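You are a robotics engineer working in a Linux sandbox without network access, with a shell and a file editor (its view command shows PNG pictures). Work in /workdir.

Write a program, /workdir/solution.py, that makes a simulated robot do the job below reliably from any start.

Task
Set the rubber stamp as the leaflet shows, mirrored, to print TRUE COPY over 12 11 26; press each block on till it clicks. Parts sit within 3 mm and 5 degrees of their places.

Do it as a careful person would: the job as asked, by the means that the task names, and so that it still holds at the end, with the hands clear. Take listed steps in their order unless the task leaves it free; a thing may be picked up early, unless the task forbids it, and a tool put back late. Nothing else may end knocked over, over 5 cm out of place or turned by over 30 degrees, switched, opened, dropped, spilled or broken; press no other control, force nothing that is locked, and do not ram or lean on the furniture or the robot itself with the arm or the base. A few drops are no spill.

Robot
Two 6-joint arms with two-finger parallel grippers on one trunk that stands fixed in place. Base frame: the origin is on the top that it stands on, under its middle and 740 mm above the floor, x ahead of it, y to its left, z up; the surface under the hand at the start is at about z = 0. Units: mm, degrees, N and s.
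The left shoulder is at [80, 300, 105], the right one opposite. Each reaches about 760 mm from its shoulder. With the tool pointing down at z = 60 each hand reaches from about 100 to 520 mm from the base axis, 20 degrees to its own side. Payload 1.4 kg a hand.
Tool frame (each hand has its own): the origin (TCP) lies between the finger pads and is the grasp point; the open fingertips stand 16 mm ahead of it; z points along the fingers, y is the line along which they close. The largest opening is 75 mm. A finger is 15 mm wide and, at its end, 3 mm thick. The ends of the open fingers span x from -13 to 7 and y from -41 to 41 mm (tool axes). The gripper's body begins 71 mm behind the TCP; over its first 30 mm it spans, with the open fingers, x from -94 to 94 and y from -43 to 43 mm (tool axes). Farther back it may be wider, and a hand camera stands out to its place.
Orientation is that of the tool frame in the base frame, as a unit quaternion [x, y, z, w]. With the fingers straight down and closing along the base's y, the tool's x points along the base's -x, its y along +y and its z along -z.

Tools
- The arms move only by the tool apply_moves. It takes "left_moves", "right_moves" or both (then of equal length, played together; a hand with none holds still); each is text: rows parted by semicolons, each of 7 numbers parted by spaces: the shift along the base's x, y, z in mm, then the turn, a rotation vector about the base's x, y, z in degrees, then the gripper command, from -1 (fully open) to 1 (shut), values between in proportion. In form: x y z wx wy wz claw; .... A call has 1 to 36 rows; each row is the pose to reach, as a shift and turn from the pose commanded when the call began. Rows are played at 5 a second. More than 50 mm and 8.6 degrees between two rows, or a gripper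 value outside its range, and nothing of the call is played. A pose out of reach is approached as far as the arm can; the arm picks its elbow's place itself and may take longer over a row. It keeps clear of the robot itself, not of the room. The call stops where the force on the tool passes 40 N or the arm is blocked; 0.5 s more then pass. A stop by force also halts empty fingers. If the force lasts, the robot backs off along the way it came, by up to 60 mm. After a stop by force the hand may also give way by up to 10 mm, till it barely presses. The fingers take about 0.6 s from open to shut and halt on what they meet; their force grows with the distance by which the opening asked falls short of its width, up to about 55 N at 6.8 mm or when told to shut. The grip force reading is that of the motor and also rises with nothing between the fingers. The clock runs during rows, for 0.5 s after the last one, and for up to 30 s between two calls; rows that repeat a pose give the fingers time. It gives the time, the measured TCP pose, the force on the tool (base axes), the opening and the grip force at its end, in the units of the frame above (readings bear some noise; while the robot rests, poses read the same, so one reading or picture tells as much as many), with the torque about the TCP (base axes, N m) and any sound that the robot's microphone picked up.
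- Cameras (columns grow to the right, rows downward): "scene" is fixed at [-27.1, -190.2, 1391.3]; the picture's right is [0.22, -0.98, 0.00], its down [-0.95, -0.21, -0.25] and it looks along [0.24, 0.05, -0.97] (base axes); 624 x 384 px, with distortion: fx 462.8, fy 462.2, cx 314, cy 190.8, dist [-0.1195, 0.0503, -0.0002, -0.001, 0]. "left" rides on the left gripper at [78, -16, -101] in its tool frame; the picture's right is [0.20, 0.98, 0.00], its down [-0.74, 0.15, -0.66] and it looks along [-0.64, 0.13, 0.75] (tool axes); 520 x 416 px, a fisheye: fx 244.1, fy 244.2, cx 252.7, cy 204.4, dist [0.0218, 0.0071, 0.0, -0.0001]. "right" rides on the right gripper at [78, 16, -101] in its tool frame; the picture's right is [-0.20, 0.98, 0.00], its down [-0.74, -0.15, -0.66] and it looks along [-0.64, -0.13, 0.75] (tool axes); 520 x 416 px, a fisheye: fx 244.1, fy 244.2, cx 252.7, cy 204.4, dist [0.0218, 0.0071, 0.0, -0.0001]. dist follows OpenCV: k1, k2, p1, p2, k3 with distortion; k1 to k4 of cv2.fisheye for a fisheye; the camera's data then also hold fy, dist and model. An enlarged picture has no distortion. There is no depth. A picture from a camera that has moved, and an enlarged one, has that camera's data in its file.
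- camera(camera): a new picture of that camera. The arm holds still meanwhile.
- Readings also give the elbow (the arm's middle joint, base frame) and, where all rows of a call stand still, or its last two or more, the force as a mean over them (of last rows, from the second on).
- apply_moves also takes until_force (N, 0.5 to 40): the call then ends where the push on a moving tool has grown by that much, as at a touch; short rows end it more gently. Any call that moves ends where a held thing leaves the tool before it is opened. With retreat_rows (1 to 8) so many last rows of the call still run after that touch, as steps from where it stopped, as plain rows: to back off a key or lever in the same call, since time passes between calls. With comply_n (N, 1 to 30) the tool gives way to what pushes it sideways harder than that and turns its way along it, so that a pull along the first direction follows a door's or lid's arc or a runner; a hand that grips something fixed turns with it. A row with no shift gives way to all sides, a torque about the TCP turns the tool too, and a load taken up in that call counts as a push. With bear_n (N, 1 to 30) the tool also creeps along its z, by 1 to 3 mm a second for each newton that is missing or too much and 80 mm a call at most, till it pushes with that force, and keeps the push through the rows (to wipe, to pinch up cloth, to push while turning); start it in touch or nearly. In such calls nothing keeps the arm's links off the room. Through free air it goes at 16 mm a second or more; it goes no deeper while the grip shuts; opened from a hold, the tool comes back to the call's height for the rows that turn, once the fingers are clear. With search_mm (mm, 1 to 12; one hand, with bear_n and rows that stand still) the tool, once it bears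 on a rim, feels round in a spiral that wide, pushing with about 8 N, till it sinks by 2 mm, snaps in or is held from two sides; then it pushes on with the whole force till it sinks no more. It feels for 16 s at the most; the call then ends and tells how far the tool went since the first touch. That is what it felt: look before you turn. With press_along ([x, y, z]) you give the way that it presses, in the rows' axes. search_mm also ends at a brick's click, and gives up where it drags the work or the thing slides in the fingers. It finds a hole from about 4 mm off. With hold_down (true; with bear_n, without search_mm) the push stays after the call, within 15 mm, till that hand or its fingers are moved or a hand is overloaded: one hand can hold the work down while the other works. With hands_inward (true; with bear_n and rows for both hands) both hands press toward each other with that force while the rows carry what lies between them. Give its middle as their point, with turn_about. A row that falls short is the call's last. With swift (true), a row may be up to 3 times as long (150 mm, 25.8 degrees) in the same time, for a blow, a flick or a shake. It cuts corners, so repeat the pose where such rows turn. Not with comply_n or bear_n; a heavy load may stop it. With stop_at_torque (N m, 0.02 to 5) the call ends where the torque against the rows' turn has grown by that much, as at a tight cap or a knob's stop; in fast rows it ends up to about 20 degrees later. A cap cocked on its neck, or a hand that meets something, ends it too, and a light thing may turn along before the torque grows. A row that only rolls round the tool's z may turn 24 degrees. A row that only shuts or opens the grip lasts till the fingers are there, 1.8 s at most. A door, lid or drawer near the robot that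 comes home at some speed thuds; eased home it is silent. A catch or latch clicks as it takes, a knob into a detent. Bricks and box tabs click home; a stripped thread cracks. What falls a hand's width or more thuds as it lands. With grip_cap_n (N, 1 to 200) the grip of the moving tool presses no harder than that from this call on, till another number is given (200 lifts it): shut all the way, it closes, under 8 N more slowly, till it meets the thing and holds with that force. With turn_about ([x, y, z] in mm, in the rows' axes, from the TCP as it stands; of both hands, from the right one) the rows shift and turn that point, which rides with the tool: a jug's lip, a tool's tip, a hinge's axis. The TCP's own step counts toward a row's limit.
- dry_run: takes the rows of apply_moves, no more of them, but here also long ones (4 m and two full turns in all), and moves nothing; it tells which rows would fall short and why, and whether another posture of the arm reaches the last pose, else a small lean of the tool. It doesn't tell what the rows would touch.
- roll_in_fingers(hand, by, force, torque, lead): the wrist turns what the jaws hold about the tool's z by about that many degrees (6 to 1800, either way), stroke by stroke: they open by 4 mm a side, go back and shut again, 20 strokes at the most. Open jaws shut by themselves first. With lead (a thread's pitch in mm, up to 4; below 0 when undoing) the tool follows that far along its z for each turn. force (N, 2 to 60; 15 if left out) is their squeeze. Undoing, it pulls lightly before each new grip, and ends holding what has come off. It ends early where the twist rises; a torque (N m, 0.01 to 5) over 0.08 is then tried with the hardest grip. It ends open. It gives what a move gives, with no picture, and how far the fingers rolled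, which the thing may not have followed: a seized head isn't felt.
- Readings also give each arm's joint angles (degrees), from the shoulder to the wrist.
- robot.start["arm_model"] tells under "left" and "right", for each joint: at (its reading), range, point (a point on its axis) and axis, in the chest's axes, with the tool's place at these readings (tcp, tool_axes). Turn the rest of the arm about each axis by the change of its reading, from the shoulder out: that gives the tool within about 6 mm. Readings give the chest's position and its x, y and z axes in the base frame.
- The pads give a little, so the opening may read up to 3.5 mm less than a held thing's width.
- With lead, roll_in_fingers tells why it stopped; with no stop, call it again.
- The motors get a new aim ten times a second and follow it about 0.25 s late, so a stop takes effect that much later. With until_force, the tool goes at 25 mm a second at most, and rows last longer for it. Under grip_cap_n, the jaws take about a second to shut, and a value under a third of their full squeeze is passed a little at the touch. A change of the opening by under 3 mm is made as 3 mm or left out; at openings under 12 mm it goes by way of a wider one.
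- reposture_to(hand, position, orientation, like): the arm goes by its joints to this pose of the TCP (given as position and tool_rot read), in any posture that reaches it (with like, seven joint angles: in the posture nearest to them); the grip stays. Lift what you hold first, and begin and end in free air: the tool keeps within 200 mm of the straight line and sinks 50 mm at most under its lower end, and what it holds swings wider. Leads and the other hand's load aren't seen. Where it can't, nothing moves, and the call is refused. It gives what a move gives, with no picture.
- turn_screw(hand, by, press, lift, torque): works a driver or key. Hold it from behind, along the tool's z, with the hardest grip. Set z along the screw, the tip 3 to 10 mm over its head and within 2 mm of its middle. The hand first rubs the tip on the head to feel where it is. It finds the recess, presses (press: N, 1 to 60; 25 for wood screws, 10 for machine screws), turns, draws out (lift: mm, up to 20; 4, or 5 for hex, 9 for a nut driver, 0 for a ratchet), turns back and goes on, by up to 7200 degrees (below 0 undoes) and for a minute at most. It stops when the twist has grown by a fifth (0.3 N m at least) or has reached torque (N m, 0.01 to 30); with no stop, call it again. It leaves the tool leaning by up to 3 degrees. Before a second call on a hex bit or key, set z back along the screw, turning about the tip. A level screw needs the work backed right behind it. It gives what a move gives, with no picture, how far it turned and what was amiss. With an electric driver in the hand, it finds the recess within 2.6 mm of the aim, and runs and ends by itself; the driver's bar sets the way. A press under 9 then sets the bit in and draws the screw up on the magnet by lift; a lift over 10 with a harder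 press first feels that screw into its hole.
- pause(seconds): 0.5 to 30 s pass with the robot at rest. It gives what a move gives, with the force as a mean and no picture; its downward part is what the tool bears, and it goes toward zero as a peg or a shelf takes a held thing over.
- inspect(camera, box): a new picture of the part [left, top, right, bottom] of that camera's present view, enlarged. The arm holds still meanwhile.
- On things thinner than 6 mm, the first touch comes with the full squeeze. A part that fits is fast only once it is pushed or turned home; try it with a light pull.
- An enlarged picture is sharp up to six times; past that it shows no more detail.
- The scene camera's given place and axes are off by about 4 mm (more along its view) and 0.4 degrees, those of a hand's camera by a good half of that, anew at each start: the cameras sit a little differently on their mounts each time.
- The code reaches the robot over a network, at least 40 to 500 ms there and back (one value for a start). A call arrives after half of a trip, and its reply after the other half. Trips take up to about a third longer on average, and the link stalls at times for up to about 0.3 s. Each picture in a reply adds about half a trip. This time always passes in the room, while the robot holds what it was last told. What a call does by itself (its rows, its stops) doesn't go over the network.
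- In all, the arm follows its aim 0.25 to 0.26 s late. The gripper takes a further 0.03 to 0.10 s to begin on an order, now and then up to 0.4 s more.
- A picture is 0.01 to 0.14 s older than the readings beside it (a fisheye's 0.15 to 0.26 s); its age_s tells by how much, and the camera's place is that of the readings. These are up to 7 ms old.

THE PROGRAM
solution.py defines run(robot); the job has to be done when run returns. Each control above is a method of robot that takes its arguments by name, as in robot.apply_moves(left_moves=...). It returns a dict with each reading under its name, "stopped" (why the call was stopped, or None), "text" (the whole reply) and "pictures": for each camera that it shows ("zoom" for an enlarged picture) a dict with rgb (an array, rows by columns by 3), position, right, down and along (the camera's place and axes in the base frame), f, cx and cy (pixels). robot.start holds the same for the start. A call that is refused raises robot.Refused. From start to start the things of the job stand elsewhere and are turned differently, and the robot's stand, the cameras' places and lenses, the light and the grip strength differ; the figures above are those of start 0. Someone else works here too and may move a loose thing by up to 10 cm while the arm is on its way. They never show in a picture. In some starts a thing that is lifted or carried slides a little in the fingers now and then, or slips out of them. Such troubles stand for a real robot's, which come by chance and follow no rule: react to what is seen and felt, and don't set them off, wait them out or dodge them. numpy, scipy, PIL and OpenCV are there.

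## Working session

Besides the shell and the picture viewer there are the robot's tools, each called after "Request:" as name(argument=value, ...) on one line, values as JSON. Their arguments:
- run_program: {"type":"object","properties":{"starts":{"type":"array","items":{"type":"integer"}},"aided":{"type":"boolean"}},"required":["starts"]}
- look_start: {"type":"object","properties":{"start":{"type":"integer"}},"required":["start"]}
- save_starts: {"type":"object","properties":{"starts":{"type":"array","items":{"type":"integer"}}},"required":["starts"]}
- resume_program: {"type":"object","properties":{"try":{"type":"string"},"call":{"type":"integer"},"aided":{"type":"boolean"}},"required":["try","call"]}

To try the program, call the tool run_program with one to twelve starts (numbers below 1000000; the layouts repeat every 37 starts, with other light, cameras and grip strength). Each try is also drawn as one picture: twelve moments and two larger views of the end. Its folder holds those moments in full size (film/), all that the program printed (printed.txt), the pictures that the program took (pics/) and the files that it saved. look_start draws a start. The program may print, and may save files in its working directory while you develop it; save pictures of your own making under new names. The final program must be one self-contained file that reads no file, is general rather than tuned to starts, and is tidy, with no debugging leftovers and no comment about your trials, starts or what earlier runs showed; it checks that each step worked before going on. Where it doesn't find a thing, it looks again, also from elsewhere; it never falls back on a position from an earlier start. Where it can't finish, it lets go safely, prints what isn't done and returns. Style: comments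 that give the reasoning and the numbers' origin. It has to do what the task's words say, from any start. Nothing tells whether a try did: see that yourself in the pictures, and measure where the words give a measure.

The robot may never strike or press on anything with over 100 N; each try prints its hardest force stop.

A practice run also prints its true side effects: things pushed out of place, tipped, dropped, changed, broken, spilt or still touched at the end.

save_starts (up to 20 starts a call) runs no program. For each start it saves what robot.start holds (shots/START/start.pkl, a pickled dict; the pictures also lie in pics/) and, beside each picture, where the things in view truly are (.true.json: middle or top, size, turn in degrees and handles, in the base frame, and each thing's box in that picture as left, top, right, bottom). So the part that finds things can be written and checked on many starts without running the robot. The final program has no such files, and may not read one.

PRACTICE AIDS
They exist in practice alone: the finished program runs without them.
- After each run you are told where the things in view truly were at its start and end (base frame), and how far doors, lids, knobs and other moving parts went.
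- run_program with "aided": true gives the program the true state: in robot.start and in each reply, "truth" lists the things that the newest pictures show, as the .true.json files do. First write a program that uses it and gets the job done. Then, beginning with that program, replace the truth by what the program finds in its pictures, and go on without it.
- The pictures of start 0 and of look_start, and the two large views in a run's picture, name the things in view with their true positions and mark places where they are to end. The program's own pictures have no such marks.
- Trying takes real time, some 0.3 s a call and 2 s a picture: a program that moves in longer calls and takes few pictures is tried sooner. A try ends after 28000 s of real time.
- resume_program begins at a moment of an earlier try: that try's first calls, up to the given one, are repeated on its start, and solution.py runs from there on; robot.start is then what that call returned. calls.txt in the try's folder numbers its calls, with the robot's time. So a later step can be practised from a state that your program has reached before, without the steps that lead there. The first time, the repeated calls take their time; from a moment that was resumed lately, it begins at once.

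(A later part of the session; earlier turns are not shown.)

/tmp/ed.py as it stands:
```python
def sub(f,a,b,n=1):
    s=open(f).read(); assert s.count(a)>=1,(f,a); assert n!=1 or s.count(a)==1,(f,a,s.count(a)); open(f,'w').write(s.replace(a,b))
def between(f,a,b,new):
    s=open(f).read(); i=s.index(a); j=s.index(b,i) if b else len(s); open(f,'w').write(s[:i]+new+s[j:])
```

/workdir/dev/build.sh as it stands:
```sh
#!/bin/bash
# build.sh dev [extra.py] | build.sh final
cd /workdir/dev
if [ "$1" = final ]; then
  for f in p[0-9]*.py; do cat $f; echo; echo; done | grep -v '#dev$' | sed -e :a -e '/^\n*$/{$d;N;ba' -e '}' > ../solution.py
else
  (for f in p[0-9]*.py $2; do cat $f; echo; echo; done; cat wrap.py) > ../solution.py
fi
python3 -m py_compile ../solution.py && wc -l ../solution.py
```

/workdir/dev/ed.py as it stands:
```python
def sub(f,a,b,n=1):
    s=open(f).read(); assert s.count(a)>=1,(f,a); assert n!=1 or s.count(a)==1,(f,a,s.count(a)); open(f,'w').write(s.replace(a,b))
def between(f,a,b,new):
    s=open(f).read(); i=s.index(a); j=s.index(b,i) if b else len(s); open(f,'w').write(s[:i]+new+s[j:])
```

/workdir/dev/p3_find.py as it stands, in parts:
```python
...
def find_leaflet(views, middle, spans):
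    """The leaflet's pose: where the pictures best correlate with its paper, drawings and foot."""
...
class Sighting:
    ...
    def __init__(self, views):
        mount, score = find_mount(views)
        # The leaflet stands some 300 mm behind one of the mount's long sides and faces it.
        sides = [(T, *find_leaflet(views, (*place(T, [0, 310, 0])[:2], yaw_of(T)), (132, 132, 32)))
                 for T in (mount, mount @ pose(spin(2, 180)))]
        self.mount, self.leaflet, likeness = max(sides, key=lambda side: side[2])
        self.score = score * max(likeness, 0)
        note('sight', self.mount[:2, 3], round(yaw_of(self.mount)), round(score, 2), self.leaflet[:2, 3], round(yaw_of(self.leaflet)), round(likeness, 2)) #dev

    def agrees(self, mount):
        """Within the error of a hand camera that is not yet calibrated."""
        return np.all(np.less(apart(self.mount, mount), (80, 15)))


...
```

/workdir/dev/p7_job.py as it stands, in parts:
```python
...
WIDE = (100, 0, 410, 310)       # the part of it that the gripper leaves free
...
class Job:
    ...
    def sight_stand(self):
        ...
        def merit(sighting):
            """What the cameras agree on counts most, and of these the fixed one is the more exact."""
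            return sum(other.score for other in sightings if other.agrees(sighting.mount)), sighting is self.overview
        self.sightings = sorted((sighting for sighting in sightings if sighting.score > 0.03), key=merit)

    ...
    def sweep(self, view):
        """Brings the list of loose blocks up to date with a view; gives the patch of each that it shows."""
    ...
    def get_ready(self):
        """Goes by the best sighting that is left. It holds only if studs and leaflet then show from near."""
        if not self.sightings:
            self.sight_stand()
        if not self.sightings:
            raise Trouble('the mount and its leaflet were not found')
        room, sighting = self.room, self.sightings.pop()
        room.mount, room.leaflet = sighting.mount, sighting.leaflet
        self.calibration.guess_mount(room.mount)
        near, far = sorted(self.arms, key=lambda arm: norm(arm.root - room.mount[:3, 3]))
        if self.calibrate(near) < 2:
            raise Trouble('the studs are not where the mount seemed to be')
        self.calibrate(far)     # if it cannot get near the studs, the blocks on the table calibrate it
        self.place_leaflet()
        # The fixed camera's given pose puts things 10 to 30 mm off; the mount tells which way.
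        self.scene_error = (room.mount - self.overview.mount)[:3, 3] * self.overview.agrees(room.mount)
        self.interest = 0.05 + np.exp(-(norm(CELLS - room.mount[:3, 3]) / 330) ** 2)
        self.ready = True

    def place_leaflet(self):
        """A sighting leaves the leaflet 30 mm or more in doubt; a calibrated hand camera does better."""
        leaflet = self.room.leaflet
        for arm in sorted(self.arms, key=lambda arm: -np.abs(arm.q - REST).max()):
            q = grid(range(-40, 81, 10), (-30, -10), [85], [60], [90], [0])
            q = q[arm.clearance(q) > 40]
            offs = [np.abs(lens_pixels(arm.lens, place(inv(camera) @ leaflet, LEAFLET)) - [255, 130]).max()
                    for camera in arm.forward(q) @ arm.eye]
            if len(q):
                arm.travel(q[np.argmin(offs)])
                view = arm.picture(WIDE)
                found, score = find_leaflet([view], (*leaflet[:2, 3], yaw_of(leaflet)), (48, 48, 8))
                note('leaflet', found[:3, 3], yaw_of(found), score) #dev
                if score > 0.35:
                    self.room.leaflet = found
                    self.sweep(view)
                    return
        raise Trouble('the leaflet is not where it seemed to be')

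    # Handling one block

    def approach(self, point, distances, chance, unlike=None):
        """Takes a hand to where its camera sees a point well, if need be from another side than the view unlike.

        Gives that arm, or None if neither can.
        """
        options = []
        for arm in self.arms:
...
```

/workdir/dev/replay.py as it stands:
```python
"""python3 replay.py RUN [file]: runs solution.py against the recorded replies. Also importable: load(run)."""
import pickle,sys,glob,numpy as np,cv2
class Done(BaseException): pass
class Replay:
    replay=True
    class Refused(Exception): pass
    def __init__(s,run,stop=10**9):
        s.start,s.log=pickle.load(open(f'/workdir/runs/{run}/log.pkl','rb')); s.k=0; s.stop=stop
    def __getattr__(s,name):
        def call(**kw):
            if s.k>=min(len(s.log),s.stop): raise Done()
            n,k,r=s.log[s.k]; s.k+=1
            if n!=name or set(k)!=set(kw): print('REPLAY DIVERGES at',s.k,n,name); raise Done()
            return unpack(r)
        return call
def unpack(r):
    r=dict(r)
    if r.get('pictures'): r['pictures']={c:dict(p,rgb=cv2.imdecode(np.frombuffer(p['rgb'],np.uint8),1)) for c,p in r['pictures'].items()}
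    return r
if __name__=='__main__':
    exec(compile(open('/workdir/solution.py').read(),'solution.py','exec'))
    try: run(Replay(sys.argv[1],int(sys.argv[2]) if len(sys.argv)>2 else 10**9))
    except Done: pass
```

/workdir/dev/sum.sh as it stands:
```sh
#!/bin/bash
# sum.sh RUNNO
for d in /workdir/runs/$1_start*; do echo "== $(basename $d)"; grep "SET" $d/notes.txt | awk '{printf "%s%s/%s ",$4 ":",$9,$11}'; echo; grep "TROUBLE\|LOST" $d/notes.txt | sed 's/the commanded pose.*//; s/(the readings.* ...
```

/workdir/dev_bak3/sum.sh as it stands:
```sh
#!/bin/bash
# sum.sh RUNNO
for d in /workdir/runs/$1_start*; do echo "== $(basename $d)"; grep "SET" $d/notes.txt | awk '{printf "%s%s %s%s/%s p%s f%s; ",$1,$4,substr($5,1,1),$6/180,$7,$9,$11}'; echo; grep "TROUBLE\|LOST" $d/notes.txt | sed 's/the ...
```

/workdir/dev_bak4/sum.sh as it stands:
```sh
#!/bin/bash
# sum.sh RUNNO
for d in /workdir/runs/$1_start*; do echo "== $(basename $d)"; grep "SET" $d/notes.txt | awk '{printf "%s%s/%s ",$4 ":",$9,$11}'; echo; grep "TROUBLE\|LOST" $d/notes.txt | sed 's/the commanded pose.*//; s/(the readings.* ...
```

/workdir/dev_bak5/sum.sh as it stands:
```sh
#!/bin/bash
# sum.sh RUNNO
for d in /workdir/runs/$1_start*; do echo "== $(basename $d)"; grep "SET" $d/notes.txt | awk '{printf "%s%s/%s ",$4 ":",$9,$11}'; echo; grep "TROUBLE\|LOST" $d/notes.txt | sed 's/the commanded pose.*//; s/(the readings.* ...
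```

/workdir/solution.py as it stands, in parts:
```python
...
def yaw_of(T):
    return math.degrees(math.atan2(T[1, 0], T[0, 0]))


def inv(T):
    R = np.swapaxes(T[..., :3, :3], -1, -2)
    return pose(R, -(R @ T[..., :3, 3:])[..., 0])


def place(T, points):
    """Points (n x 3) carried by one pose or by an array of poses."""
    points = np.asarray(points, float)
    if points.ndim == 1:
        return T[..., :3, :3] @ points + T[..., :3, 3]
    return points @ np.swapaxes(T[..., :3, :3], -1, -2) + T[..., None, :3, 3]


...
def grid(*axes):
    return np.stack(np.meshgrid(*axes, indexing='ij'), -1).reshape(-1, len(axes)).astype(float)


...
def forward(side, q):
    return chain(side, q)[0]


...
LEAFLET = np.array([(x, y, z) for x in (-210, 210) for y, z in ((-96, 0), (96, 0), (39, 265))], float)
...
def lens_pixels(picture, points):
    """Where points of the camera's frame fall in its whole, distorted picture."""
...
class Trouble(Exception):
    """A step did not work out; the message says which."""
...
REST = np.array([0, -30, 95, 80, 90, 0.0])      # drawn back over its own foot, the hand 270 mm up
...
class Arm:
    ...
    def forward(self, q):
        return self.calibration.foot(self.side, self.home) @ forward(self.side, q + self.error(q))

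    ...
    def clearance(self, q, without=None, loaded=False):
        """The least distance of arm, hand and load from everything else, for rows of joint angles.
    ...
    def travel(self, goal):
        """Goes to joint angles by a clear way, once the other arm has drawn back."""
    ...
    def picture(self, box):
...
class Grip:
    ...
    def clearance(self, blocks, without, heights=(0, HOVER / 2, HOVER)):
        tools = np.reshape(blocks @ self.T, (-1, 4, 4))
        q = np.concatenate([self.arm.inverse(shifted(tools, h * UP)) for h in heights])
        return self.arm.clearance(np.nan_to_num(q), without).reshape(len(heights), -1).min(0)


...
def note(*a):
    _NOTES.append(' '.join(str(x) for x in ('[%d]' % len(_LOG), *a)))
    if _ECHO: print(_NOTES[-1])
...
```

```bash
cd /workdir/dev; cat > /tmp/a.py <<'EOF'
exec(open('ed.py').read())
sub('p3_find.py', '''        self.mount, self.leaflet, likeness = max(sides, key=lambda side: side[2])
        self.score = score * max(likeness, 0)
''', '''        self.mount, self.leaflet, self.leaflet_score = max(sides, key=lambda side: side[2])
        self.score = score * max(self.leaflet_score, 0)
''')
sub('p3_find.py', 'round(likeness, 2)) #dev', 'round(self.leaflet_score, 2)) #dev')
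sub('p7_job.py', '''            """What the cameras agree on counts most, and of these the fixed one is the more exact."""
            return sum(other.score for other in sightings if other.agrees(sighting.mount)), sighting is self.overview
''', '''            """What the cameras agree on counts most."""
            return sum(other.score for other in sightings if other.agrees(sighting.mount)), sighting.score
''')
sub('p7_job.py', "        self.place_leaflet()\n", "        self.place_leaflet(sighting.leaflet_score)\n")
between('p7_job.py', '    def place_leaflet(self):', '    # Handling one block', '''    def place_leaflet(self, best):
        """A sighting leaves the leaflet 30 mm or more in doubt; a calibrated hand camera mostly does better.

        best: its score so far. In plain view it scores over 0.5, from the side about 0.4, and other things 0.3.
        """
        for arm in sorted(self.arms, key=lambda arm: -np.abs(arm.q - REST).max()):
            leaflet = self.room.leaflet
            q = grid(range(-40, 81, 10), (-30, -10), [85], [60], [90], [0])
            q = q[arm.clearance(q) > 40]
            if not len(q):
                continue
            offs = [np.abs(lens_pixels(arm.lens, place(inv(camera) @ leaflet, LEAFLET)) - [255, 130]).max()
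                    for camera in arm.forward(q) @ arm.eye]
            arm.travel(q[np.argmin(offs)])
            view = arm.picture(WIDE)
            found, score = find_leaflet([view], (*leaflet[:2, 3], yaw_of(leaflet)), (108, 108, 20))
            note('leaflet', found[:3, 3], yaw_of(found), score) #dev
            if score > min(best, 0.5):
                self.room.leaflet, best = found, score
            if score > 0.5:
                self.sweep(view)
                return
        if best < 0.35:
            raise Trouble('the leaflet is not where it seemed to be')

''')
EOF
python3 - < /tmp/a.py; ./build.sh dev; awk -F'[][]' '$2>=14' ../runs/028_start98/notes.txt | grep 'calib\| learn' | sed 's/  */ /g' | cut -c1-150
cat > /tmp/b.py <<'EOF'
# wide leaflet search on the recorded views
import glob,sys,os
from replay import Replay,Done
import pickle,numpy as np
L=pickle.load(open('layouts.pkl','rb'))
for d in sorted(glob.glob('/workdir/runs/028_*')+glob.glob('/workdir/runs/025_*')):
    g={'__name__':'x'}; exec(compile(open(d+'/solution.py').read(),'s','exec'),g); g['note']=lambda *a:None
    fl=g['find_leaflet']; s=int(d.split('start')[1])
    def f(v,m,sp):
        r=fl(v,m,sp)
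        if sp[0]==48:
            w=fl(v,m,(108,108,20)); t=L[s%37][1]
            print(s,'narrow',(r[0][:2,3]-t[:2]).round(),round(r[1],2),'wide',(w[0][:2,3]-t[:2]).round(),round(g['yaw_of'](w[0])-t[2]),round(w[1],2))
            if r[1]>.35: raise Done()
        return r
    g['find_leaflet']=f
    try: g['_run'](Replay(os.path.basename(d)))
    except Done: pass
EOF
python3 - < /tmp/b.py
```

```text
2400 ../solution.py
[15] calib left [ 6.28 -5.81 123.9 71.99 42.59 77.07] 0.9 333
[15] learn left [-11.69 1.88 -1.38 -0.28 -0.8 1.8 ] 1.6
[18] calib left [ 52.82 -1.13 91.09 80.45 81.59 -36.65] 0.82 305
[18] learn left [ 6.94 -6.96 2.06 -0.77 -1.63 -0.06] 4.9
[20] calib left [ 110.03 -38.09 143.37 62.01 135.07 -102.58] 0.75 310
[20] learn left [ 0.29 1.61 1.48 0.34 -1.32 -0.14] 4.3
[22] calib left [ 88.03 -9.61 107.97 78.53 112.4 -89.43] 0.48 229
[25] calib left [ 69.43 -7.42 98.49 78.05 110.8 70.52] 0.98 426
[25] learn left [-1.75 3.24 0.5 -0.18 0.25 0.54] 8.2
[25] calibrated left [ 0.01 0.55 0.19 0.66 0.76 -2.47 0.51 0.38 0.85 0.52 -3.61 -0.39 0.65 -0.09 0.03 0.11] [219.67 62.81 -80.42]
[28] calib right [ 30.5 11.82 104.92 62.89 41.52 90.76] 0.98 410
[28] learn right [-9.98 -3.77 -5.82 2.9 0.27 -0.45] 6.8
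[31] calib right [ 89.61 10.8 86.97 72.5 113.31 -107.24] 0.66 289
[31] learn right [ 0.12 0.75 1.23 1.57 2.07 -0.51] 7.4
[33] calib right [68.76 22.68 61.45 79.94 92.48 9.17] 0.98 400
[33] learn right [-1.52 2.94 -0.53 0.28 0.26 -0.2 ] 5.0
[35] calib right [ 47.11 8.7 89.95 70.14 67.86 109.27] 0.58 258
[37] calib right [33.55 25.59 86.36 77.09 44.07 73.58] 0.53 239
[40] calib right [ 97.7 22.41 79.7 79.09 126.51 -80. ] 0.79 328
[40] learn right [ 1.42 0.08 -1.43 1.89 -0.41 0.02] 16.4
[40] calibrated right [-0.26 0.27 -0.49 3.43 -1.19 -1.08 0.49 0.19 1.2 0.63 -1.9 -1.65 -2.84 -0.31 0.23 0.32] [218.34 64.92 -80.65]
15 narrow [1. 6.] 0.65 wide [1. 6.] -1 0.65
16 narrow [8. 3.] 0.67 wide [8. 3.] -1 0.67
17 narrow [7. 0.] 0.66 wide [7. 0.] -1 0.66
19 narrow [6. 5.] 0.67 wide [6. 5.] 2 0.67
20 narrow [ 2. -2.] 0.66 wide [ 2. -2.] -1 0.66
23 narrow [ 8. -3.] 0.65 wide [ 8. -3.] 1 0.65
38 narrow [ 3. -0.] 0.65 wide [ 3. -0.] -1 0.65
42 narrow [7. 0.] 0.46 wide [74. -4.] 0 0.39
43 narrow [-5. -8.] 0.64 wide [-5. -8.] 0 0.64
46 narrow [9. 2.] 0.64 wide [9. 2.] -1 0.64
49 narrow [11.  0.] 0.65 wide [11.  0.] -1 0.65
59 narrow [7. 6.] 0.64 wide [7. 6.] -1 0.64
100 narrow [2. 7.] 0.66 wide [2. 7.] -1 0.66
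101 narrow [-140.    4.] 0.3 wide [8. 5.] 0 0.64
101 narrow [-17.  -8.] 0.42 wide [  4. -11.] 4 0.64
103 narrow [ 6. -7.] 0.61 wide [ 6. -7.] 1 0.61
104 narrow [12.  7.] 0.64 wide [12.  7.] 1 0.64
32 narrow [ 0. -6.] 0.67 wide [ 6. -3.] -2 0.67
75 narrow [ 6. -6.] 0.66 wide [ 6. -6.] -1 0.66
79 narrow [22.  2.] 0.39 wide [-16.   4.] -1 0.32
83 narrow [8. 2.] 0.66 wide [8. 2.] -1 0.66
92 narrow [ -7. -16.] 0.59 wide [ -7. -16.] -1 0.59
98 narrow [9. 4.] 0.64 wide [9. 4.] 1 0.64
```

Request:
run_program(starts=[32,24,116,129,140,138,112,137,146,125,132,113])

```text
start 32: the program ran to its end; ended at 1182 s after 669 calls; force stops 0; side effects: none; picture: runs/029_start32/film.png
truly, at the start (base frame, mm): letter t block middle [116.0, 30.0, 7.0], turned -103.0 degrees; letter r block middle [225.0, -201.0, 7.0], turned 165.0 degrees; letter u block middle [375.0, 194.0, 7.0], turned 122.0 degrees; letter e block middle [288.0, 184.0, 7.0], turned 119.0 degrees; letter c block middle [366.0, 4.0, 7.0], turned -110.0 degrees; letter o block middle [257.0, 222.0, 7.0], turned -115.0 degrees; letter p block middle [259.0, -141.0, 7.0], turned -63.0 degrees; letter y block middle [242.0, 275.0, 7.0], turned -101.0 degrees; figure one block middle [393.0, -289.0, 7.0], turned 19.0 degrees; figure two block middle [268.0, -198.0, 7.0], turned -156.0 degrees; figure one block middle [121.0, -99.0, 7.0], turned 87.0 degrees; figure one block middle [149.0, -193.0, 7.0], turned -10.0 degrees; figure two block middle [329.0, 119.0, 7.0], turned 25.0 degrees; figure six block middle [180.0, 269.0, 7.0], turned 178.0 degrees; leaflet middle [570.0, 75.0, 133.0], turned -93.0 degrees; stamp mount middle [265.0, 3.0, 51.0], turned -86.0 degrees
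truly, at the end (base frame, mm): letter t block middle [289.0, -56.0, 91.0], turned -86.0 degrees; letter r block middle [288.0, -40.0, 91.0], turned -85.0 degrees; letter u block middle [287.0, -24.0, 91.0], turned -87.0 degrees; letter e block middle [286.0, -8.0, 91.0], turned -86.0 degrees; letter c block middle [284.0, 17.0, 91.0], turned -87.0 degrees; letter o block middle [283.0, 33.0, 91.0], turned -86.0 degrees; letter p block middle [282.0, 49.0, 91.0], turned -86.0 degrees; letter y block middle [281.0, 65.0, 91.0], turned -87.0 degrees; figure one block middle [248.0, -47.0, 91.0], turned -86.0 degrees; figure two block middle [243.0, 36.0, 91.0], turned -86.0 degrees; figure one block middle [244.0, 10.0, 91.0], turned -86.0 degrees; figure one block middle [245.0, -6.0, 91.0], turned -86.0 degrees; figure two block middle [247.0, -32.0, 91.0], turned -87.0 degrees; figure six block middle [242.0, 52.0, 91.0], turned -87.0 degrees; stamp mount middle [265.0, 3.0, 51.0], turned -86.0 degrees; leaflet middle [570.0, 75.0, 133.0], turned -93.0 degrees
The stamp is set: all 14 blocks have clicked home and read right.
calls 669 real s 2099 cpu 57

start 24: the program ran to its end; ended at 1221 s after 686 calls; force stops 0; side effects: none; picture: runs/029_start24/film.png
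truly, at the start (base frame, mm): letter t block middle [63.0, 110.0, 7.0], turned -175.0 degrees; letter r block middle [220.0, -76.0, 7.0], turned 92.0 degrees; letter u block middle [359.0, -76.0, 7.0], turned 122.0 degrees; letter e block middle [323.0, 33.0, 7.0], turned -133.0 degrees; letter c block middle [120.0, 169.0, 7.0], turned -95.0 degrees; letter o block middle [315.0, 282.0, 7.0], turned 153.0 degrees; letter p block middle [213.0, -144.0, 7.0], turned 45.0 degrees; letter y block middle [168.0, 215.0, 7.0], turned -28.0 degrees; figure one block middle [157.0, -10.0, 7.0], turned -69.0 degrees; figure two block middle [311.0, 137.0, 7.0], turned -74.0 degrees; figure one block middle [300.0, 224.0, 7.0], turned 22.0 degrees; figure one block middle [264.0, -77.0, 7.0], turned 84.0 degrees; figure two block middle [252.0, 361.0, 7.0], turned -164.0 degrees; figure six block middle [133.0, 28.0, 7.0], turned -89.0 degrees; leaflet middle [499.0, 202.0, 133.0], turned -77.0 degrees; stamp mount middle [220.0, 65.0, 51.0], turned -81.0 degrees
truly, at the end (base frame, mm): letter t block middle [249.0, 9.0, 91.0], turned -80.0 degrees; letter r block middle [246.0, 25.0, 91.0], turned -80.0 degrees; letter u block middle [244.0, 41.0, 91.0], turned -80.0 degrees; letter e block middle [241.0, 57.0, 91.0], turned -81.0 degrees; letter c block middle [237.0, 82.0, 91.0], turned -81.0 degrees; letter o block middle [234.0, 98.0, 91.0], turned -81.0 degrees; letter p block middle [232.0, 113.0, 91.0], turned -80.0 degrees; letter y block middle [229.0, 129.0, 91.0], turned -81.0 degrees; figure one block middle [208.0, 14.0, 91.0], turned -79.0 degrees; figure two block middle [205.0, 29.0, 91.0], turned -80.0 degrees; figure one block middle [198.0,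 70.0, 91.0], turned -81.0 degrees; figure one block middle [201.0, 55.0, 91.0], turned -81.0 degrees; figure two block middle [194.0, 96.0, 91.0], turned -82.0 degrees; figure six block middle [192.0, 112.0, 91.0], turned -80.0 degrees; stamp mount middle [219.0, 66.0, 51.0], turned -81.0 degrees; leaflet middle [499.0, 202.0, 133.0], turned -77.0 degrees
The stamp is set: all 14 blocks have clicked home and read right.
calls 686 real s 2123 cpu 70

start 116: the program ran to its end; ended at 1489 s after 828 calls; force stops 0; side effects: none; picture: runs/029_start116/film.png
truly, at the start (base frame, mm): letter t block middle [378.0, -201.0, 7.0], turned -124.0 degrees; letter r block middle [433.0, 35.0, 7.0], turned 170.0 degrees; letter u block middle [242.0, 91.0, 7.0], turned -96.0 degrees; letter e block middle [555.0, 27.0, 7.0], turned -44.0 degrees; letter c block middle [410.0, -136.0, 7.0], turned 86.0 degrees; letter o block middle [557.0, -217.0, 7.0], turned -112.0 degrees; letter p block middle [450.0, 98.0, 7.0], turned 133.0 degrees; letter y block middle [373.0, 61.0, 7.0], turned 172.0 degrees; figure one block middle [628.0, -218.0, 7.0], turned 18.0 degrees; figure two block middle [284.0, -42.0, 7.0], turned 87.0 degrees; figure one block middle [571.0, 82.0, 7.0], turned -179.0 degrees; figure one block middle [497.0, 62.0, 7.0], turned 120.0 degrees; figure two block middle [311.0, -159.0, 7.0], turned -74.0 degrees; figure six block middle [369.0, -86.0, 7.0], turned -55.0 degrees; stamp mount middle [515.0, -71.0, 51.0], turned -10.0 degrees; leaflet middle [643.0, 223.0, 133.0], turned -3.0 degrees
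truly, at the end (base frame, mm): letter t block middle [577.0, -62.0, 91.0], turned -9.0 degrees; letter r block middle [562.0, -59.0, 91.0], turned -10.0 degrees; letter u block middle [546.0, -56.0, 91.0], turned -10.0 degrees; letter e block middle [530.0, -54.0, 91.0], turned -10.0 degrees; letter c block middle [505.0, -49.0, 91.0], turned -10.0 degrees; letter o block middle [489.0, -47.0, 91.0], turned -9.0 degrees; letter p block middle [473.0, -44.0, 91.0], turned -9.0 degrees; letter y block middle [457.0, -41.0, 91.0], turned -10.0 degrees; figure one block middle [560.0, -99.0, 91.0], turned -9.0 degrees; figure two block middle [478.0, -85.0, 91.0], turned -10.0 degrees; figure one block middle [519.0, -92.0, 91.0], turned -10.0 degrees; figure one block middle [503.0, -90.0, 91.0], turned -9.0 degrees; figure two block middle [544.0, -96.0, 91.0], turned -9.0 degrees; figure six block middle [462.0, -83.0, 91.0], turned -9.0 degrees; stamp mount middle [514.0, -71.0, 51.0], turned -10.0 degrees; leaflet middle [643.0, 223.0, 133.0], turned -3.0 degrees
The stamp is set: all 14 blocks have clicked home and read right.
calls 828 real s 2545 cpu 65

start 129: the program ran to its end; ended at 1276 s after 704 calls; force stops 0; side effects: none; picture: runs/029_start129/film.png
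truly, at the start (base frame, mm): letter t block middle [225.0, 163.0, 7.0], turned -94.0 degrees; letter r block middle [541.0, 142.0, 7.0], turned -109.0 degrees; letter u block middle [644.0, 314.0, 7.0], turned -112.0 degrees; letter e block middle [345.0, 19.0, 7.0], turned -6.0 degrees; letter c block middle [105.0, 56.0, 7.0], turned -103.0 degrees; letter o block middle [313.0, 415.0, 7.0], turned 105.0 degrees; letter p block middle [492.0, 119.0, 7.0], turned -136.0 degrees; letter y block middle [574.0, 383.0, 7.0], turned -60.0 degrees; figure one block middle [127.0, 121.0, 7.0], turned 152.0 degrees; figure two block middle [571.0, 462.0, 7.0], turned 16.0 degrees; figure one block middle [434.0, 11.0, 7.0], turned 167.0 degrees; figure one block middle [247.0, -56.0, 7.0], turned -146.0 degrees; figure two block middle [326.0, 246.0, 7.0], turned -5.0 degrees; figure six block middle [455.0, 87.0, 7.0], turned 67.0 degrees; stamp mount middle [422.0, 184.0, 51.0], turned -144.0 degrees; leaflet middle [678.0, -11.0, 133.0], turned -140.0 degrees
truly, at the end (base frame, mm): letter t block middle [384.0, 133.0, 91.0], turned -144.0 degrees; letter r block middle [397.0, 142.0, 91.0], turned -145.0 degrees; letter u block middle [410.0, 152.0, 91.0], turned -144.0 degrees; letter e block middle [423.0, 161.0, 91.0], turned -144.0 degrees; letter c block middle [444.0, 176.0, 91.0], turned -144.0 degrees; letter o block middle [457.0, 185.0, 91.0], turned -144.0 degrees; letter p block middle [470.0, 195.0, 91.0], turned -144.0 degrees; letter y block middle [483.0, 204.0, 91.0], turned -144.0 degrees; figure one block middle [417.0, 206.0, 91.0], turned -144.0 degrees; figure two block middle [437.0, 221.0, 91.0], turned -145.0 degrees; figure one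 block middle [404.0, 196.0, 91.0], turned -144.0 degrees; figure one block middle [370.0, 172.0, 91.0], turned -145.0 degrees; figure two block middle [383.0, 181.0, 91.0], turned -144.0 degrees; figure six block middle [450.0, 230.0, 91.0], turned -144.0 degrees; stamp mount middle [422.0, 185.0, 51.0], turned -144.0 degrees
The stamp is set: all 14 blocks have clicked home and read right.
calls 704 real s 2211 cpu 68

start 140: the program ran to its end; ended at 1355 s after 715 calls; force stops 0; side effects: none; picture: runs/029_start140/film.png
truly, at the start (base frame, mm): letter t block middle [201.0, 9.0, 7.0], turned 88.0 degrees; letter r block middle [483.0, 452.0, 7.0], turned 123.0 degrees; letter u block middle [306.0, 265.0, 7.0], turned -21.0 degrees; letter e block middle [221.0, 359.0, 7.0], turned -23.0 degrees; letter c block middle [273.0, 321.0, 7.0], turned 179.0 degrees; letter o block middle [473.0, 277.0, 7.0], turned 178.0 degrees; letter p block middle [234.0, -52.0, 7.0], turned 29.0 degrees; letter y block middle [367.0, 59.0, 7.0], turned 159.0 degrees; figure one block middle [232.0, 238.0, 7.0], turned 30.0 degrees; figure two block middle [513.0, 544.0, 7.0], turned -1.0 degrees; figure one block middle [129.0, 207.0, 7.0], turned -19.0 degrees; figure one block middle [229.0, 77.0, 7.0], turned -49.0 degrees; figure two block middle [506.0, 250.0, 7.0], turned -37.0 degrees; figure six block middle [491.0, 178.0, 7.0], turned 123.0 degrees; stamp mount middle [366.0, 190.0, 51.0], turned -134.0 degrees; leaflet middle [518.0, -90.0, 133.0], turned -138.0 degrees
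truly, at the end (base frame, mm): letter t block middle [338.0, 133.0, 91.0], turned -134.0 degrees; letter r block middle [349.0, 145.0, 91.0], turned -134.0 degrees; letter u block middle [360.0, 156.0, 91.0], turned -135.0 degrees; letter e block middle [371.0, 168.0, 91.0], turned -135.0 degrees; letter c block middle [389.0, 186.0, 91.0], turned -135.0 degrees; letter o block middle [400.0, 198.0, 91.0], turned -135.0 degrees; letter p block middle [411.0, 209.0, 91.0], turned -133.0 degrees; letter y block middle [423.0, 221.0, 91.0], turned -134.0 degrees; figure one block middle [346.0, 199.0, 91.0], turned -134.0 degrees; figure two block middle [375.0, 229.0, 91.0], turned -134.0 degrees; figure one block middle [357.0, 211.0, 91.0], turned -134.0 degrees; figure one block middle [317.0, 169.0, 91.0], turned -134.0 degrees; figure two block middle [328.0, 181.0, 91.0], turned -134.0 degrees; figure six block middle [386.0, 240.0, 91.0], turned -134.0 degrees; stamp mount middle [366.0, 191.0, 51.0], turned -134.0 degrees; leaflet middle [518.0, -90.0, 133.0], turned -138.0 degrees
The stamp is set: all 14 blocks have clicked home and read right.
calls 715 real s 2331 cpu 74

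start 138: the program ran to its end; ended at 1079 s after 652 calls; force stops 0; side effects: none; picture: runs/029_start138/film.png
truly, at the start (base frame, mm): letter t block middle [291.0, 93.0, 7.0], turned 133.0 degrees; letter r block middle [113.0, 66.0, 7.0], turned 65.0 degrees; letter u block middle [220.0, 186.0, 7.0], turned -1.0 degrees; letter e block middle [293.0, -336.0, 7.0], turned -33.0 degrees; letter c block middle [137.0, -156.0, 7.0], turned -97.0 degrees; letter o block middle [219.0, -193.0, 7.0], turned 101.0 degrees; letter p block middle [319.0, -259.0, 7.0], turned 62.0 degrees; letter y block middle [189.0, 263.0, 7.0], turned 35.0 degrees; figure one block middle [290.0, -178.0, 7.0], turned 0.0 degrees; figure two block middle [141.0, 209.0, 7.0], turned 18.0 degrees; figure one block middle [82.0, -153.0, 7.0], turned 53.0 degrees; figure one block middle [179.0, -237.0, 7.0], turned -66.0 degrees; figure two block middle [163.0, 166.0, 7.0], turned -50.0 degrees; figure six block middle [305.0, 219.0, 7.0], turned -175.0 degrees; leaflet middle [499.0, 65.0, 133.0], turned -104.0 degrees; stamp mount middle [261.0, -32.0, 51.0], turned -94.0 degrees
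truly, at the end (base frame, mm): letter t block middle [277.0, -95.0, 91.0], turned -93.0 degrees; letter r block middle [278.0, -79.0, 91.0], turned -93.0 degrees; letter u block middle [279.0, -63.0, 91.0], turned -93.0 degrees; letter e block middle [280.0, -47.0, 91.0], turned -93.0 degrees; letter c block middle [282.0, -21.0, 91.0], turned -94.0 degrees; letter o block middle [283.0, -5.0, 91.0], turned -93.0 degrees; letter p block middle [284.0, 10.0, 91.0], turned -94.0 degrees; letter y block middle [285.0, 26.0, 91.0], turned -93.0 degrees; figure one block middle [240.0, -40.0, 91.0], turned -94.0 degrees; figure two block middle [243.0, 2.0, 91.0], turned -94.0 degrees; figure one block middle [241.0, -24.0, 91.0], turned -94.0 degrees; figure one block middle [238.0, -81.0, 91.0], turned -94.0 degrees; figure two block middle [239.0, -65.0, 91.0], turned -93.0 degrees; figure six block middle [244.0, 18.0, 91.0], turned -94.0 degrees; stamp mount middle [261.0, -33.0, 51.0], turned -94.0 degrees; leaflet middle [499.0, 65.0, 133.0], turned -104.0 degrees
The stamp is set: all 14 blocks have clicked home and read right.
calls 652 real s 1936 cpu 53

start 112: the program ran to its end; ended at 1453 s after 701 calls; force stops 0; side effects: none; picture: runs/029_start112/film.png
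truly, at the start (base frame, mm): letter t block middle [433.0, -390.0, 7.0], turned 158.0 degrees; letter r block middle [373.0, -221.0, 7.0], turned 40.0 degrees; letter u block middle [140.0, 121.0, 7.0], turned -9.0 degrees; letter e block middle [163.0, -78.0, 7.0], turned 124.0 degrees; letter c block middle [191.0, -446.0, 7.0], turned 54.0 degrees; letter o block middle [225.0, 44.0, 7.0], turned -42.0 degrees; letter p block middle [266.0, -316.0, 7.0], turned 101.0 degrees; letter y block middle [323.0, 92.0, 7.0], turned 45.0 degrees; figure one block middle [440.0, -22.0, 7.0], turned -138.0 degrees; figure two block middle [208.0, -127.0, 7.0], turned 171.0 degrees; figure one block middle [421.0, -110.0, 7.0], turned -99.0 degrees; figure one block middle [288.0, -412.0, 7.0], turned 56.0 degrees; figure two block middle [313.0, -269.0, 7.0], turned -105.0 degrees; figure six block middle [380.0, -124.0, 7.0], turned -151.0 degrees; leaflet middle [593.0, -257.0, 133.0], turned -90.0 degrees; stamp mount middle [296.0, -129.0, 51.0], turned -95.0 degrees
truly, at the end (base frame, mm): letter t block middle [310.0, -192.0, 91.0], turned -95.0 degrees; letter r block middle [311.0, -176.0, 91.0], turned -94.0 degrees; letter u block middle [313.0, -160.0, 91.0], turned -95.0 degrees; letter e block middle [314.0, -144.0, 91.0], turned -95.0 degrees; letter c block middle [317.0, -118.0, 91.0], turned -95.0 degrees; letter o block middle [318.0, -102.0, 91.0], turned -95.0 degrees; letter p block middle [320.0, -86.0, 91.0], turned -95.0 degrees; letter y block middle [321.0, -70.0, 91.0], turned -95.0 degrees; figure one block middle [276.0, -119.0, 91.0], turned -95.0 degrees; figure two block middle [279.0, -94.0, 91.0], turned -95.0 degrees; figure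 one block middle [275.0, -135.0, 91.0], turned -95.0 degrees; figure one block middle [271.0, -177.0, 91.0], turned -95.0 degrees; figure two block middle [273.0, -161.0, 91.0], turned -95.0 degrees; figure six block middle [280.0, -78.0, 91.0], turned -95.0 degrees; stamp mount middle [296.0, -129.0, 51.0], turned -95.0 degrees; leaflet middle [593.0, -257.0, 133.0], turned -90.0 degrees
The stamp is set: all 14 blocks have clicked home and read right.
calls 701 real s 2432 cpu 70

start 137: the program ran to its end; ended at 2887 s after 1510 calls; force stops 0; side effects: vr stamp mount tipped; picture: runs/029_start137/film.png
truly, at the start (base frame, mm): letter t block middle [84.0, -110.0, 7.0], turned 82.0 degrees; letter r block middle [126.0, 32.0, 7.0], turned 108.0 degrees; letter u block middle [132.0, 103.0, 7.0], turned -25.0 degrees; letter e block middle [329.0, -383.0, 7.0], turned -38.0 degrees; letter c block middle [402.0, -224.0, 7.0], turned -143.0 degrees; letter o block middle [99.0, -33.0, 7.0], turned 123.0 degrees; letter p block middle [315.0, -127.0, 7.0], turned -61.0 degrees; letter y block middle [33.0, 87.0, 7.0], turned 1.0 degrees; figure one block middle [141.0, -301.0, 7.0], turned 138.0 degrees; figure two block middle [334.0, 110.0, 7.0], turned 105.0 degrees; figure one block middle [396.0, -302.0, 7.0], turned 18.0 degrees; figure one block middle [64.0, -173.0, 7.0], turned 171.0 degrees; figure two block middle [328.0, -30.0, 7.0], turned -31.0 degrees; figure six block middle [243.0, 78.0, 7.0], turned 72.0 degrees; stamp mount middle [225.0, -105.0, 51.0], turned -86.0 degrees; leaflet middle [552.0, -44.0, 133.0], turned -91.0 degrees
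truly, at the end (base frame, mm): letter t block middle [306.0, -255.0, 11.0], turned -161.0 degrees; letter r block middle [321.0, -250.0, 11.0], turned -161.0 degrees; letter u block middle [336.0, -245.0, 11.0], turned -160.0 degrees; letter e block middle [351.0, -321.0, 9.0], turned -105.0 degrees; letter c block middle [441.0, -295.0, 7.0], turned 82.0 degrees; letter o block middle [198.0, 118.0, 9.0], turned -117.0 degrees; letter p block middle [324.0, -213.0, 9.0], turned -117.0 degrees; letter y block middle [271.0, 44.0, 9.0], turned -58.0 degrees; figure one block middle [270.0, -297.0, 9.0], turned -98.0 degrees; figure two block middle [328.0, 107.0, 9.0], turned -140.0 degrees; figure one block middle [396.0, -302.0, 7.0], turned 18.0 degrees; figure one block middle [64.0, -173.0, 7.0], turned 171.0 degrees; figure two block middle [328.0, -30.0, 7.0], turned -31.0 degrees; figure six block middle [199.0, 51.0, 9.0], turned 177.0 degrees; stamp mount middle [374.0, -266.0, 43.0], turned -161.0 degrees; leaflet middle [552.0, -44.0, 133.0], turned -91.0 degrees
Not done: the mount is not plain to see. Still to set: E C O P Y 1 2 1 1 2 6
calls 1510 real s 4670 cpu 104

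start 146: the program ran to its end; ended at 1264 s after 726 calls; force stops 1, the hardest at 40 N; side effects: none; picture: runs/029_start146/film.png
truly, at the start (base frame, mm): letter t block middle [237.0, -123.0, 7.0], turned -121.0 degrees; letter r block middle [369.0, 163.0, 7.0], turned -111.0 degrees; letter u block middle [369.0, 3.0, 7.0], turned 0.0 degrees; letter e block middle [354.0, -121.0, 7.0], turned -158.0 degrees; letter c block middle [356.0, -51.0, 7.0], turned 136.0 degrees; letter o block middle [122.0, -19.0, 7.0], turned -159.0 degrees; letter p block middle [122.0, -108.0, 7.0], turned 157.0 degrees; letter y block middle [342.0, 83.0, 7.0], turned -147.0 degrees; figure one block middle [60.0, -174.0, 7.0], turned 103.0 degrees; figure two block middle [230.0, 169.0, 7.0], turned 121.0 degrees; figure one block middle [277.0, -218.0, 7.0], turned -30.0 degrees; figure one block middle [323.0, -318.0, 7.0], turned 87.0 degrees; figure two block middle [180.0, 178.0, 7.0], turned 4.0 degrees; figure six block middle [58.0, 172.0, 7.0], turned -166.0 degrees; leaflet middle [528.0, 107.0, 133.0], turned -93.0 degrees; stamp mount middle [228.0, 27.0, 51.0], turned -88.0 degrees
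truly, at the end (base frame, mm): letter t block middle [249.0, -33.0, 91.0], turned -88.0 degrees; letter r block middle [248.0, -17.0, 91.0], turned -88.0 degrees; letter u block middle [248.0, -1.0, 91.0], turned -89.0 degrees; letter e block middle [247.0, 15.0, 91.0], turned -87.0 degrees; letter c block middle [247.0, 40.0, 91.0], turned -88.0 degrees; letter o block middle [246.0, 56.0, 91.0], turned -88.0 degrees; letter p block middle [245.0, 72.0, 91.0], turned -88.0 degrees; letter y block middle [245.0, 88.0, 91.0], turned -88.0 degrees; figure one block middle [207.0, 18.0, 91.0], turned -88.0 degrees; figure two block middle [208.0, -7.0, 91.0], turned -89.0 degrees; figure one block middle [207.0, 34.0, 91.0], turned -88.0 degrees; figure one block middle [209.0, -23.0, 91.0], turned -88.0 degrees; figure two block middle [206.0, 60.0, 91.0], turned -89.0 degrees; figure six block middle [205.0, 76.0, 91.0], turned -88.0 degrees; stamp mount middle [227.0, 27.0, 51.0], turned -88.0 degrees; leaflet middle [528.0, 107.0, 133.0], turned -93.0 degrees
The stamp is set: all 14 blocks have clicked home and read right.
calls 726 real s 2197 cpu 69

start 125: the program ran to its end; ended at 1439 s after 689 calls; force stops 0; side effects: none; picture: runs/029_start125/film.png
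truly, at the start (base frame, mm): letter t block middle [340.0, 84.0, 7.0], turned 136.0 degrees; letter r block middle [216.0, 126.0, 7.0], turned -174.0 degrees; letter u block middle [82.0, 51.0, 7.0], turned -159.0 degrees; letter e block middle [249.0, -226.0, 7.0], turned 14.0 degrees; letter c block middle [192.0, -165.0, 7.0], turned 64.0 degrees; letter o block middle [106.0, -175.0, 7.0], turned 35.0 degrees; letter p block middle [139.0, -1.0, 7.0], turned -109.0 degrees; letter y block middle [328.0, -38.0, 7.0], turned -178.0 degrees; figure one block middle [58.0, -64.0, 7.0], turned 114.0 degrees; figure two block middle [332.0, 29.0, 7.0], turned -8.0 degrees; figure one block middle [80.0, -134.0, 7.0], turned 66.0 degrees; figure one block middle [233.0, -187.0, 7.0], turned -12.0 degrees; figure two block middle [250.0, 354.0, 7.0], turned 102.0 degrees; figure six block middle [208.0, 197.0, 7.0], turned -161.0 degrees; leaflet middle [527.0, -100.0, 133.0], turned -89.0 degrees; stamp mount middle [225.0, -21.0, 51.0], turned -93.0 degrees
truly, at the end (base frame, mm): letter t block middle [241.0, -83.0, 91.0], turned -94.0 degrees; letter r block middle [242.0, -67.0, 91.0], turned -93.0 degrees; letter u block middle [243.0, -51.0, 91.0], turned -92.0 degrees; letter e block middle [244.0, -35.0, 91.0], turned -92.0 degrees; letter c block middle [245.0, -9.0, 91.0], turned -92.0 degrees; letter o block middle [246.0, 7.0, 91.0], turned -92.0 degrees; letter p block middle [247.0, 23.0, 91.0], turned -92.0 degrees; letter y block middle [247.0, 39.0, 91.0], turned -92.0 degrees; figure one block middle [205.0, -12.0, 91.0], turned -93.0 degrees; figure two block middle [203.0, -53.0, 91.0], turned -92.0 degrees; figure one block middle [202.0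, -69.0, 91.0], turned -92.0 degrees; figure one block middle [204.0, -28.0, 91.0], turned -92.0 degrees; figure two block middle [206.0, 14.0, 91.0], turned -94.0 degrees; figure six block middle [207.0, 30.0, 91.0], turned -93.0 degrees; stamp mount middle [224.0, -21.0, 51.0], turned -93.0 degrees; leaflet middle [527.0, -100.0, 133.0], turned -89.0 degrees
The stamp is set: all 14 blocks have clicked home and read right.
calls 689 real s 2370 cpu 72

start 132: the program ran to its end; ended at 1256 s after 716 calls; force stops 0; side effects: none; picture: runs/029_start132/film.png
truly, at the start (base frame, mm): letter t block middle [187.0, -250.0, 7.0], turned -155.0 degrees; letter r block middle [287.0, 115.0, 7.0], turned -58.0 degrees; letter u block middle [177.0, 166.0, 7.0], turned 52.0 degrees; letter e block middle [300.0, -258.0, 7.0], turned 92.0 degrees; letter c block middle [475.0, -82.0, 7.0], turned 34.0 degrees; letter o block middle [176.0, 6.0, 7.0], turned -62.0 degrees; letter p block middle [194.0, -83.0, 7.0], turned 114.0 degrees; letter y block middle [403.0, 94.0, 7.0], turned 145.0 degrees; figure one block middle [418.0, -36.0, 7.0], turned 75.0 degrees; figure two block middle [170.0, 84.0, 7.0], turned -16.0 degrees; figure one block middle [408.0, -144.0, 7.0], turned 155.0 degrees; figure one block middle [100.0, 8.0, 7.0], turned -160.0 degrees; figure two block middle [530.0, 231.0, 7.0], turned -177.0 degrees; figure six block middle [458.0, 88.0, 7.0], turned -101.0 degrees; stamp mount middle [302.0, -23.0, 51.0], turned -101.0 degrees; leaflet middle [632.0, -102.0, 133.0], turned -100.0 degrees
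truly, at the end (base frame, mm): letter t block middle [309.0, -87.0, 91.0], turned -100.0 degrees; letter r block middle [312.0, -71.0, 91.0], turned -101.0 degrees; letter u block middle [315.0, -56.0, 91.0], turned -102.0 degrees; letter e block middle [318.0, -40.0, 91.0], turned -101.0 degrees; letter c block middle [323.0, -15.0, 91.0], turned -101.0 degrees; letter o block middle [327.0, 1.0, 91.0], turned -101.0 degrees; letter p block middle [330.0, 16.0, 91.0], turned -101.0 degrees; letter y block middle [333.0, 32.0, 91.0], turned -101.0 degrees; figure one block middle [280.0, -28.0, 91.0], turned -101.0 degrees; figure two block middle [275.0, -53.0, 91.0], turned -101.0 degrees; figure one block middle [272.0, -68.0, 91.0], turned -100.0 degrees; figure one block middle [283.0, -12.0, 91.0], turned -101.0 degrees; figure two block middle [288.0, 13.0, 91.0], turned -102.0 degrees; figure six block middle [291.0, 29.0, 91.0], turned -101.0 degrees; stamp mount middle [301.0, -24.0, 51.0], turned -101.0 degrees
The stamp is set: all 14 blocks have clicked home and read right.
calls 716 real s 2141 cpu 64

start 113: the program ran to its end; ended at 1397 s after 715 calls; force stops 0; side effects: none; picture: runs/029_start113/film.png
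truly, at the start (base frame, mm): letter t block middle [182.0, -84.0, 7.0], turned 123.0 degrees; letter r block middle [375.0, 62.0, 7.0], turned 147.0 degrees; letter u block middle [248.0, 266.0, 7.0], turned -135.0 degrees; letter e block middle [424.0, 32.0, 7.0], turned -179.0 degrees; letter c block middle [461.0, -198.0, 7.0], turned 177.0 degrees; letter o block middle [268.0, 102.0, 7.0], turned 164.0 degrees; letter p block middle [368.0, -158.0, 7.0], turned -47.0 degrees; letter y block middle [384.0, -34.0, 7.0], turned -50.0 degrees; figure one block middle [391.0, -230.0, 7.0], turned 127.0 degrees; figure two block middle [282.0, -244.0, 7.0], turned 45.0 degrees; figure one block middle [134.0, -44.0, 7.0], turned -135.0 degrees; figure one block middle [184.0, -255.0, 7.0], turned -14.0 degrees; figure two block middle [179.0, -167.0, 7.0], turned -68.0 degrees; figure six block middle [302.0, 230.0, 7.0], turned -45.0 degrees; stamp mount middle [272.0, -40.0, 51.0], turned -82.0 degrees; leaflet middle [579.0, 35.0, 133.0], turned -75.0 degrees
truly, at the end (base frame, mm): letter t block middle [300.0, -97.0, 91.0], turned -82.0 degrees; letter r block middle [298.0, -82.0, 91.0], turned -82.0 degrees; letter u block middle [296.0, -66.0, 91.0], turned -82.0 degrees; letter e block middle [293.0, -50.0, 91.0], turned -82.0 degrees; letter c block middle [290.0, -25.0, 91.0], turned -81.0 degrees; letter o block middle [287.0, -9.0, 91.0], turned -81.0 degrees; letter p block middle [285.0, 7.0, 91.0], turned -82.0 degrees; letter y block middle [283.0, 23.0, 91.0], turned -82.0 degrees; figure one block middle [251.0, -35.0, 91.0], turned -82.0 degrees; figure two block middle [247.0, -10.0, 91.0], turned -82.0 degrees; figure one block middle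 [253.0, -51.0, 91.0], turned -82.0 degrees; figure one block middle [259.0, -92.0, 91.0], turned -81.0 degrees; figure two block middle [257.0, -76.0, 91.0], turned -82.0 degrees; figure six block middle [245.0, 6.0, 91.0], turned -82.0 degrees; stamp mount middle [272.0, -40.0, 51.0], turned -82.0 degrees
The stamp is set: all 14 blocks have clicked home and read right.
calls 715 real s 2372 cpu 61
```

```bash
cd /workdir/dev; bash sum.sh 029 2>&1 | cut -c1-200
```

```text
== 029_start112
T:1/23 R:1/0 U:1/19 E:1/23 C:4/19 O:1/23 P:1/19 Y:1/23 1:1/14 2:1/0 1:1/14 1:1/14 2:1/14 6:2/14 
  3x the block sits badly in the fingers  @ 475 491 555
== 029_start113
T:2/19 R:1/14 U:1/19 E:1/14 C:8/19 O:3/19 P:6/23 Y:1/23 1:2/0 2:3/0 1:1/0 1:2/0 2:1/14 6:1/0 
  2x the fingers did not get down round a block  @ 88 364
  2x the block sits badly in the fingers  @ 444 579
== 029_start116
T:6/14 R:1/23 U:2/19 E:10/14 C:1/19 O:1/23 P:1/19 Y:1/14 1:1/14 2:1/14 1:1/14 1:1/14 2:3/14 6:1/14 
  1x the left arm stopped in row 12 (left hand): the held thing left the tool;  @ 601
  1x LOST [279.87 108.02  88.46 @ 603
  1x a block is no longer as it was seen  @ 612
  1x the left arm stopped in row 26 (left hand): the held thing left the tool;  @ 639
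  1x LOST [375.08  86.67  50.16 @ 641
== 029_start125
T:1/19 R:1/14 U:1/14 E:2/23 C:1/19 O:2/23 P:2/19 Y:2/23 1:1/0 2:1/0 1:3/0 1:1/14 2:2/0 6:1/0 
  2x how a block lies is not plain  @ 204 348
  1x the block sits badly in the fingers  @ 400
  1x a block is not plain to see  @ 632
== 029_start129
T:1/23 R:1/19 U:1/19 E:3/19 C:3/23 O:1/23 P:2/19 Y:1/14 1:1/14 2:1/0 1:1/14 1:5/0 2:1/0 6:4/14 
  1x how a block lies is not plain  @ 56
== 029_start132
T:2/14 R:1/19 U:1/14 E:3/19 C:5/14 O:2/19 P:4/14 Y:1/19 1:2/0 2:1/0 1:4/0 1:1/0 2:1/14 6:2/14 
== 029_start137
T:1/14 R:1/19 U:1/19 
  4x a block is no longer as it was seen  @ 94 130 137 1275
  3x how a block lies is not plain  @ 97 133 405
  2x the right arm fell short of its aim  @ 144 1282
  1x a block has been moved  @ 149
  7x the fingers did not close on a block as they should  @ 193 204 215 626 821 1178
  1x something is in the way of the fingers  @ 244
  1x a block is not plain to see  @ 407
  1x the block sits badly in the fingers  @ 430
  4x a block did not go on its stud  @ 612 807 988 1165
  17x the mount is not plain to see  @ 1190 1206 1222 1248 1264 1305
  2x the fingers did not get down round a block  @ 1280 1490
== 029_start138
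T:1/19 R:1/23 U:3/19 E:1/23 C:2/19 O:1/14 P:1/19 Y:1/19 1:1/0 2:1/14 1:1/0 1:4/0 2:1/14 6:2/14 
  2x the block sits badly in the fingers  @ 361 419
== 029_start140
T:1/14 R:1/19 U:1/19 E:1/23 C:1/23 O:1/19 P:2/19 Y:1/19 1:1/14 2:1/0 1:1/0 1:1/0 2:1/0 6:1/0 
  1x the left arm stopped in row 21 (left hand): the held thing left the tool;  @ 189
  1x LOST [233.31 129.72  93.47 @ 191
  2x the fingers did not get down round a block  @ 208 569
  2x the block sits badly in the fingers  @ 401 435
== 029_start146
T:3/23 R:1/23 U:1/19 E:1/19 C:2/19 O:2/19 P:3/14 Y:3/19 1:2/0 2:1/0 1:1/14 1:1/14 2:1/14 6:1/0 
  1x a block has been moved  @ 66
  1x the fingers did not get down round a block  @ 445
  1x the right arm stopped in row 3 (right hand): the force on the tool passed its limit at 40 N  @ 469
== 029_start24
T:1/23 R:2/19 U:1/14 E:1/19 C:1/14 O:2/19 P:3/19 Y:1/19 1:1/14 2:1/14 1:1/14 1:1/0 2:1/0 6:5/14 
  1x the fingers did not close on a block as they should  @ 579
== 029_start32
T:2/14 R:1/14 U:1/14 E:1/19 C:1/19 O:1/19 P:3/23 Y:1/19 1:2/0 2:1/14 1:9/14 1:4/0 2:1/14 6:1/0 
  1x a block is no longer as it was seen  @ 78
  1x the block sits badly in the fingers  @ 524
```

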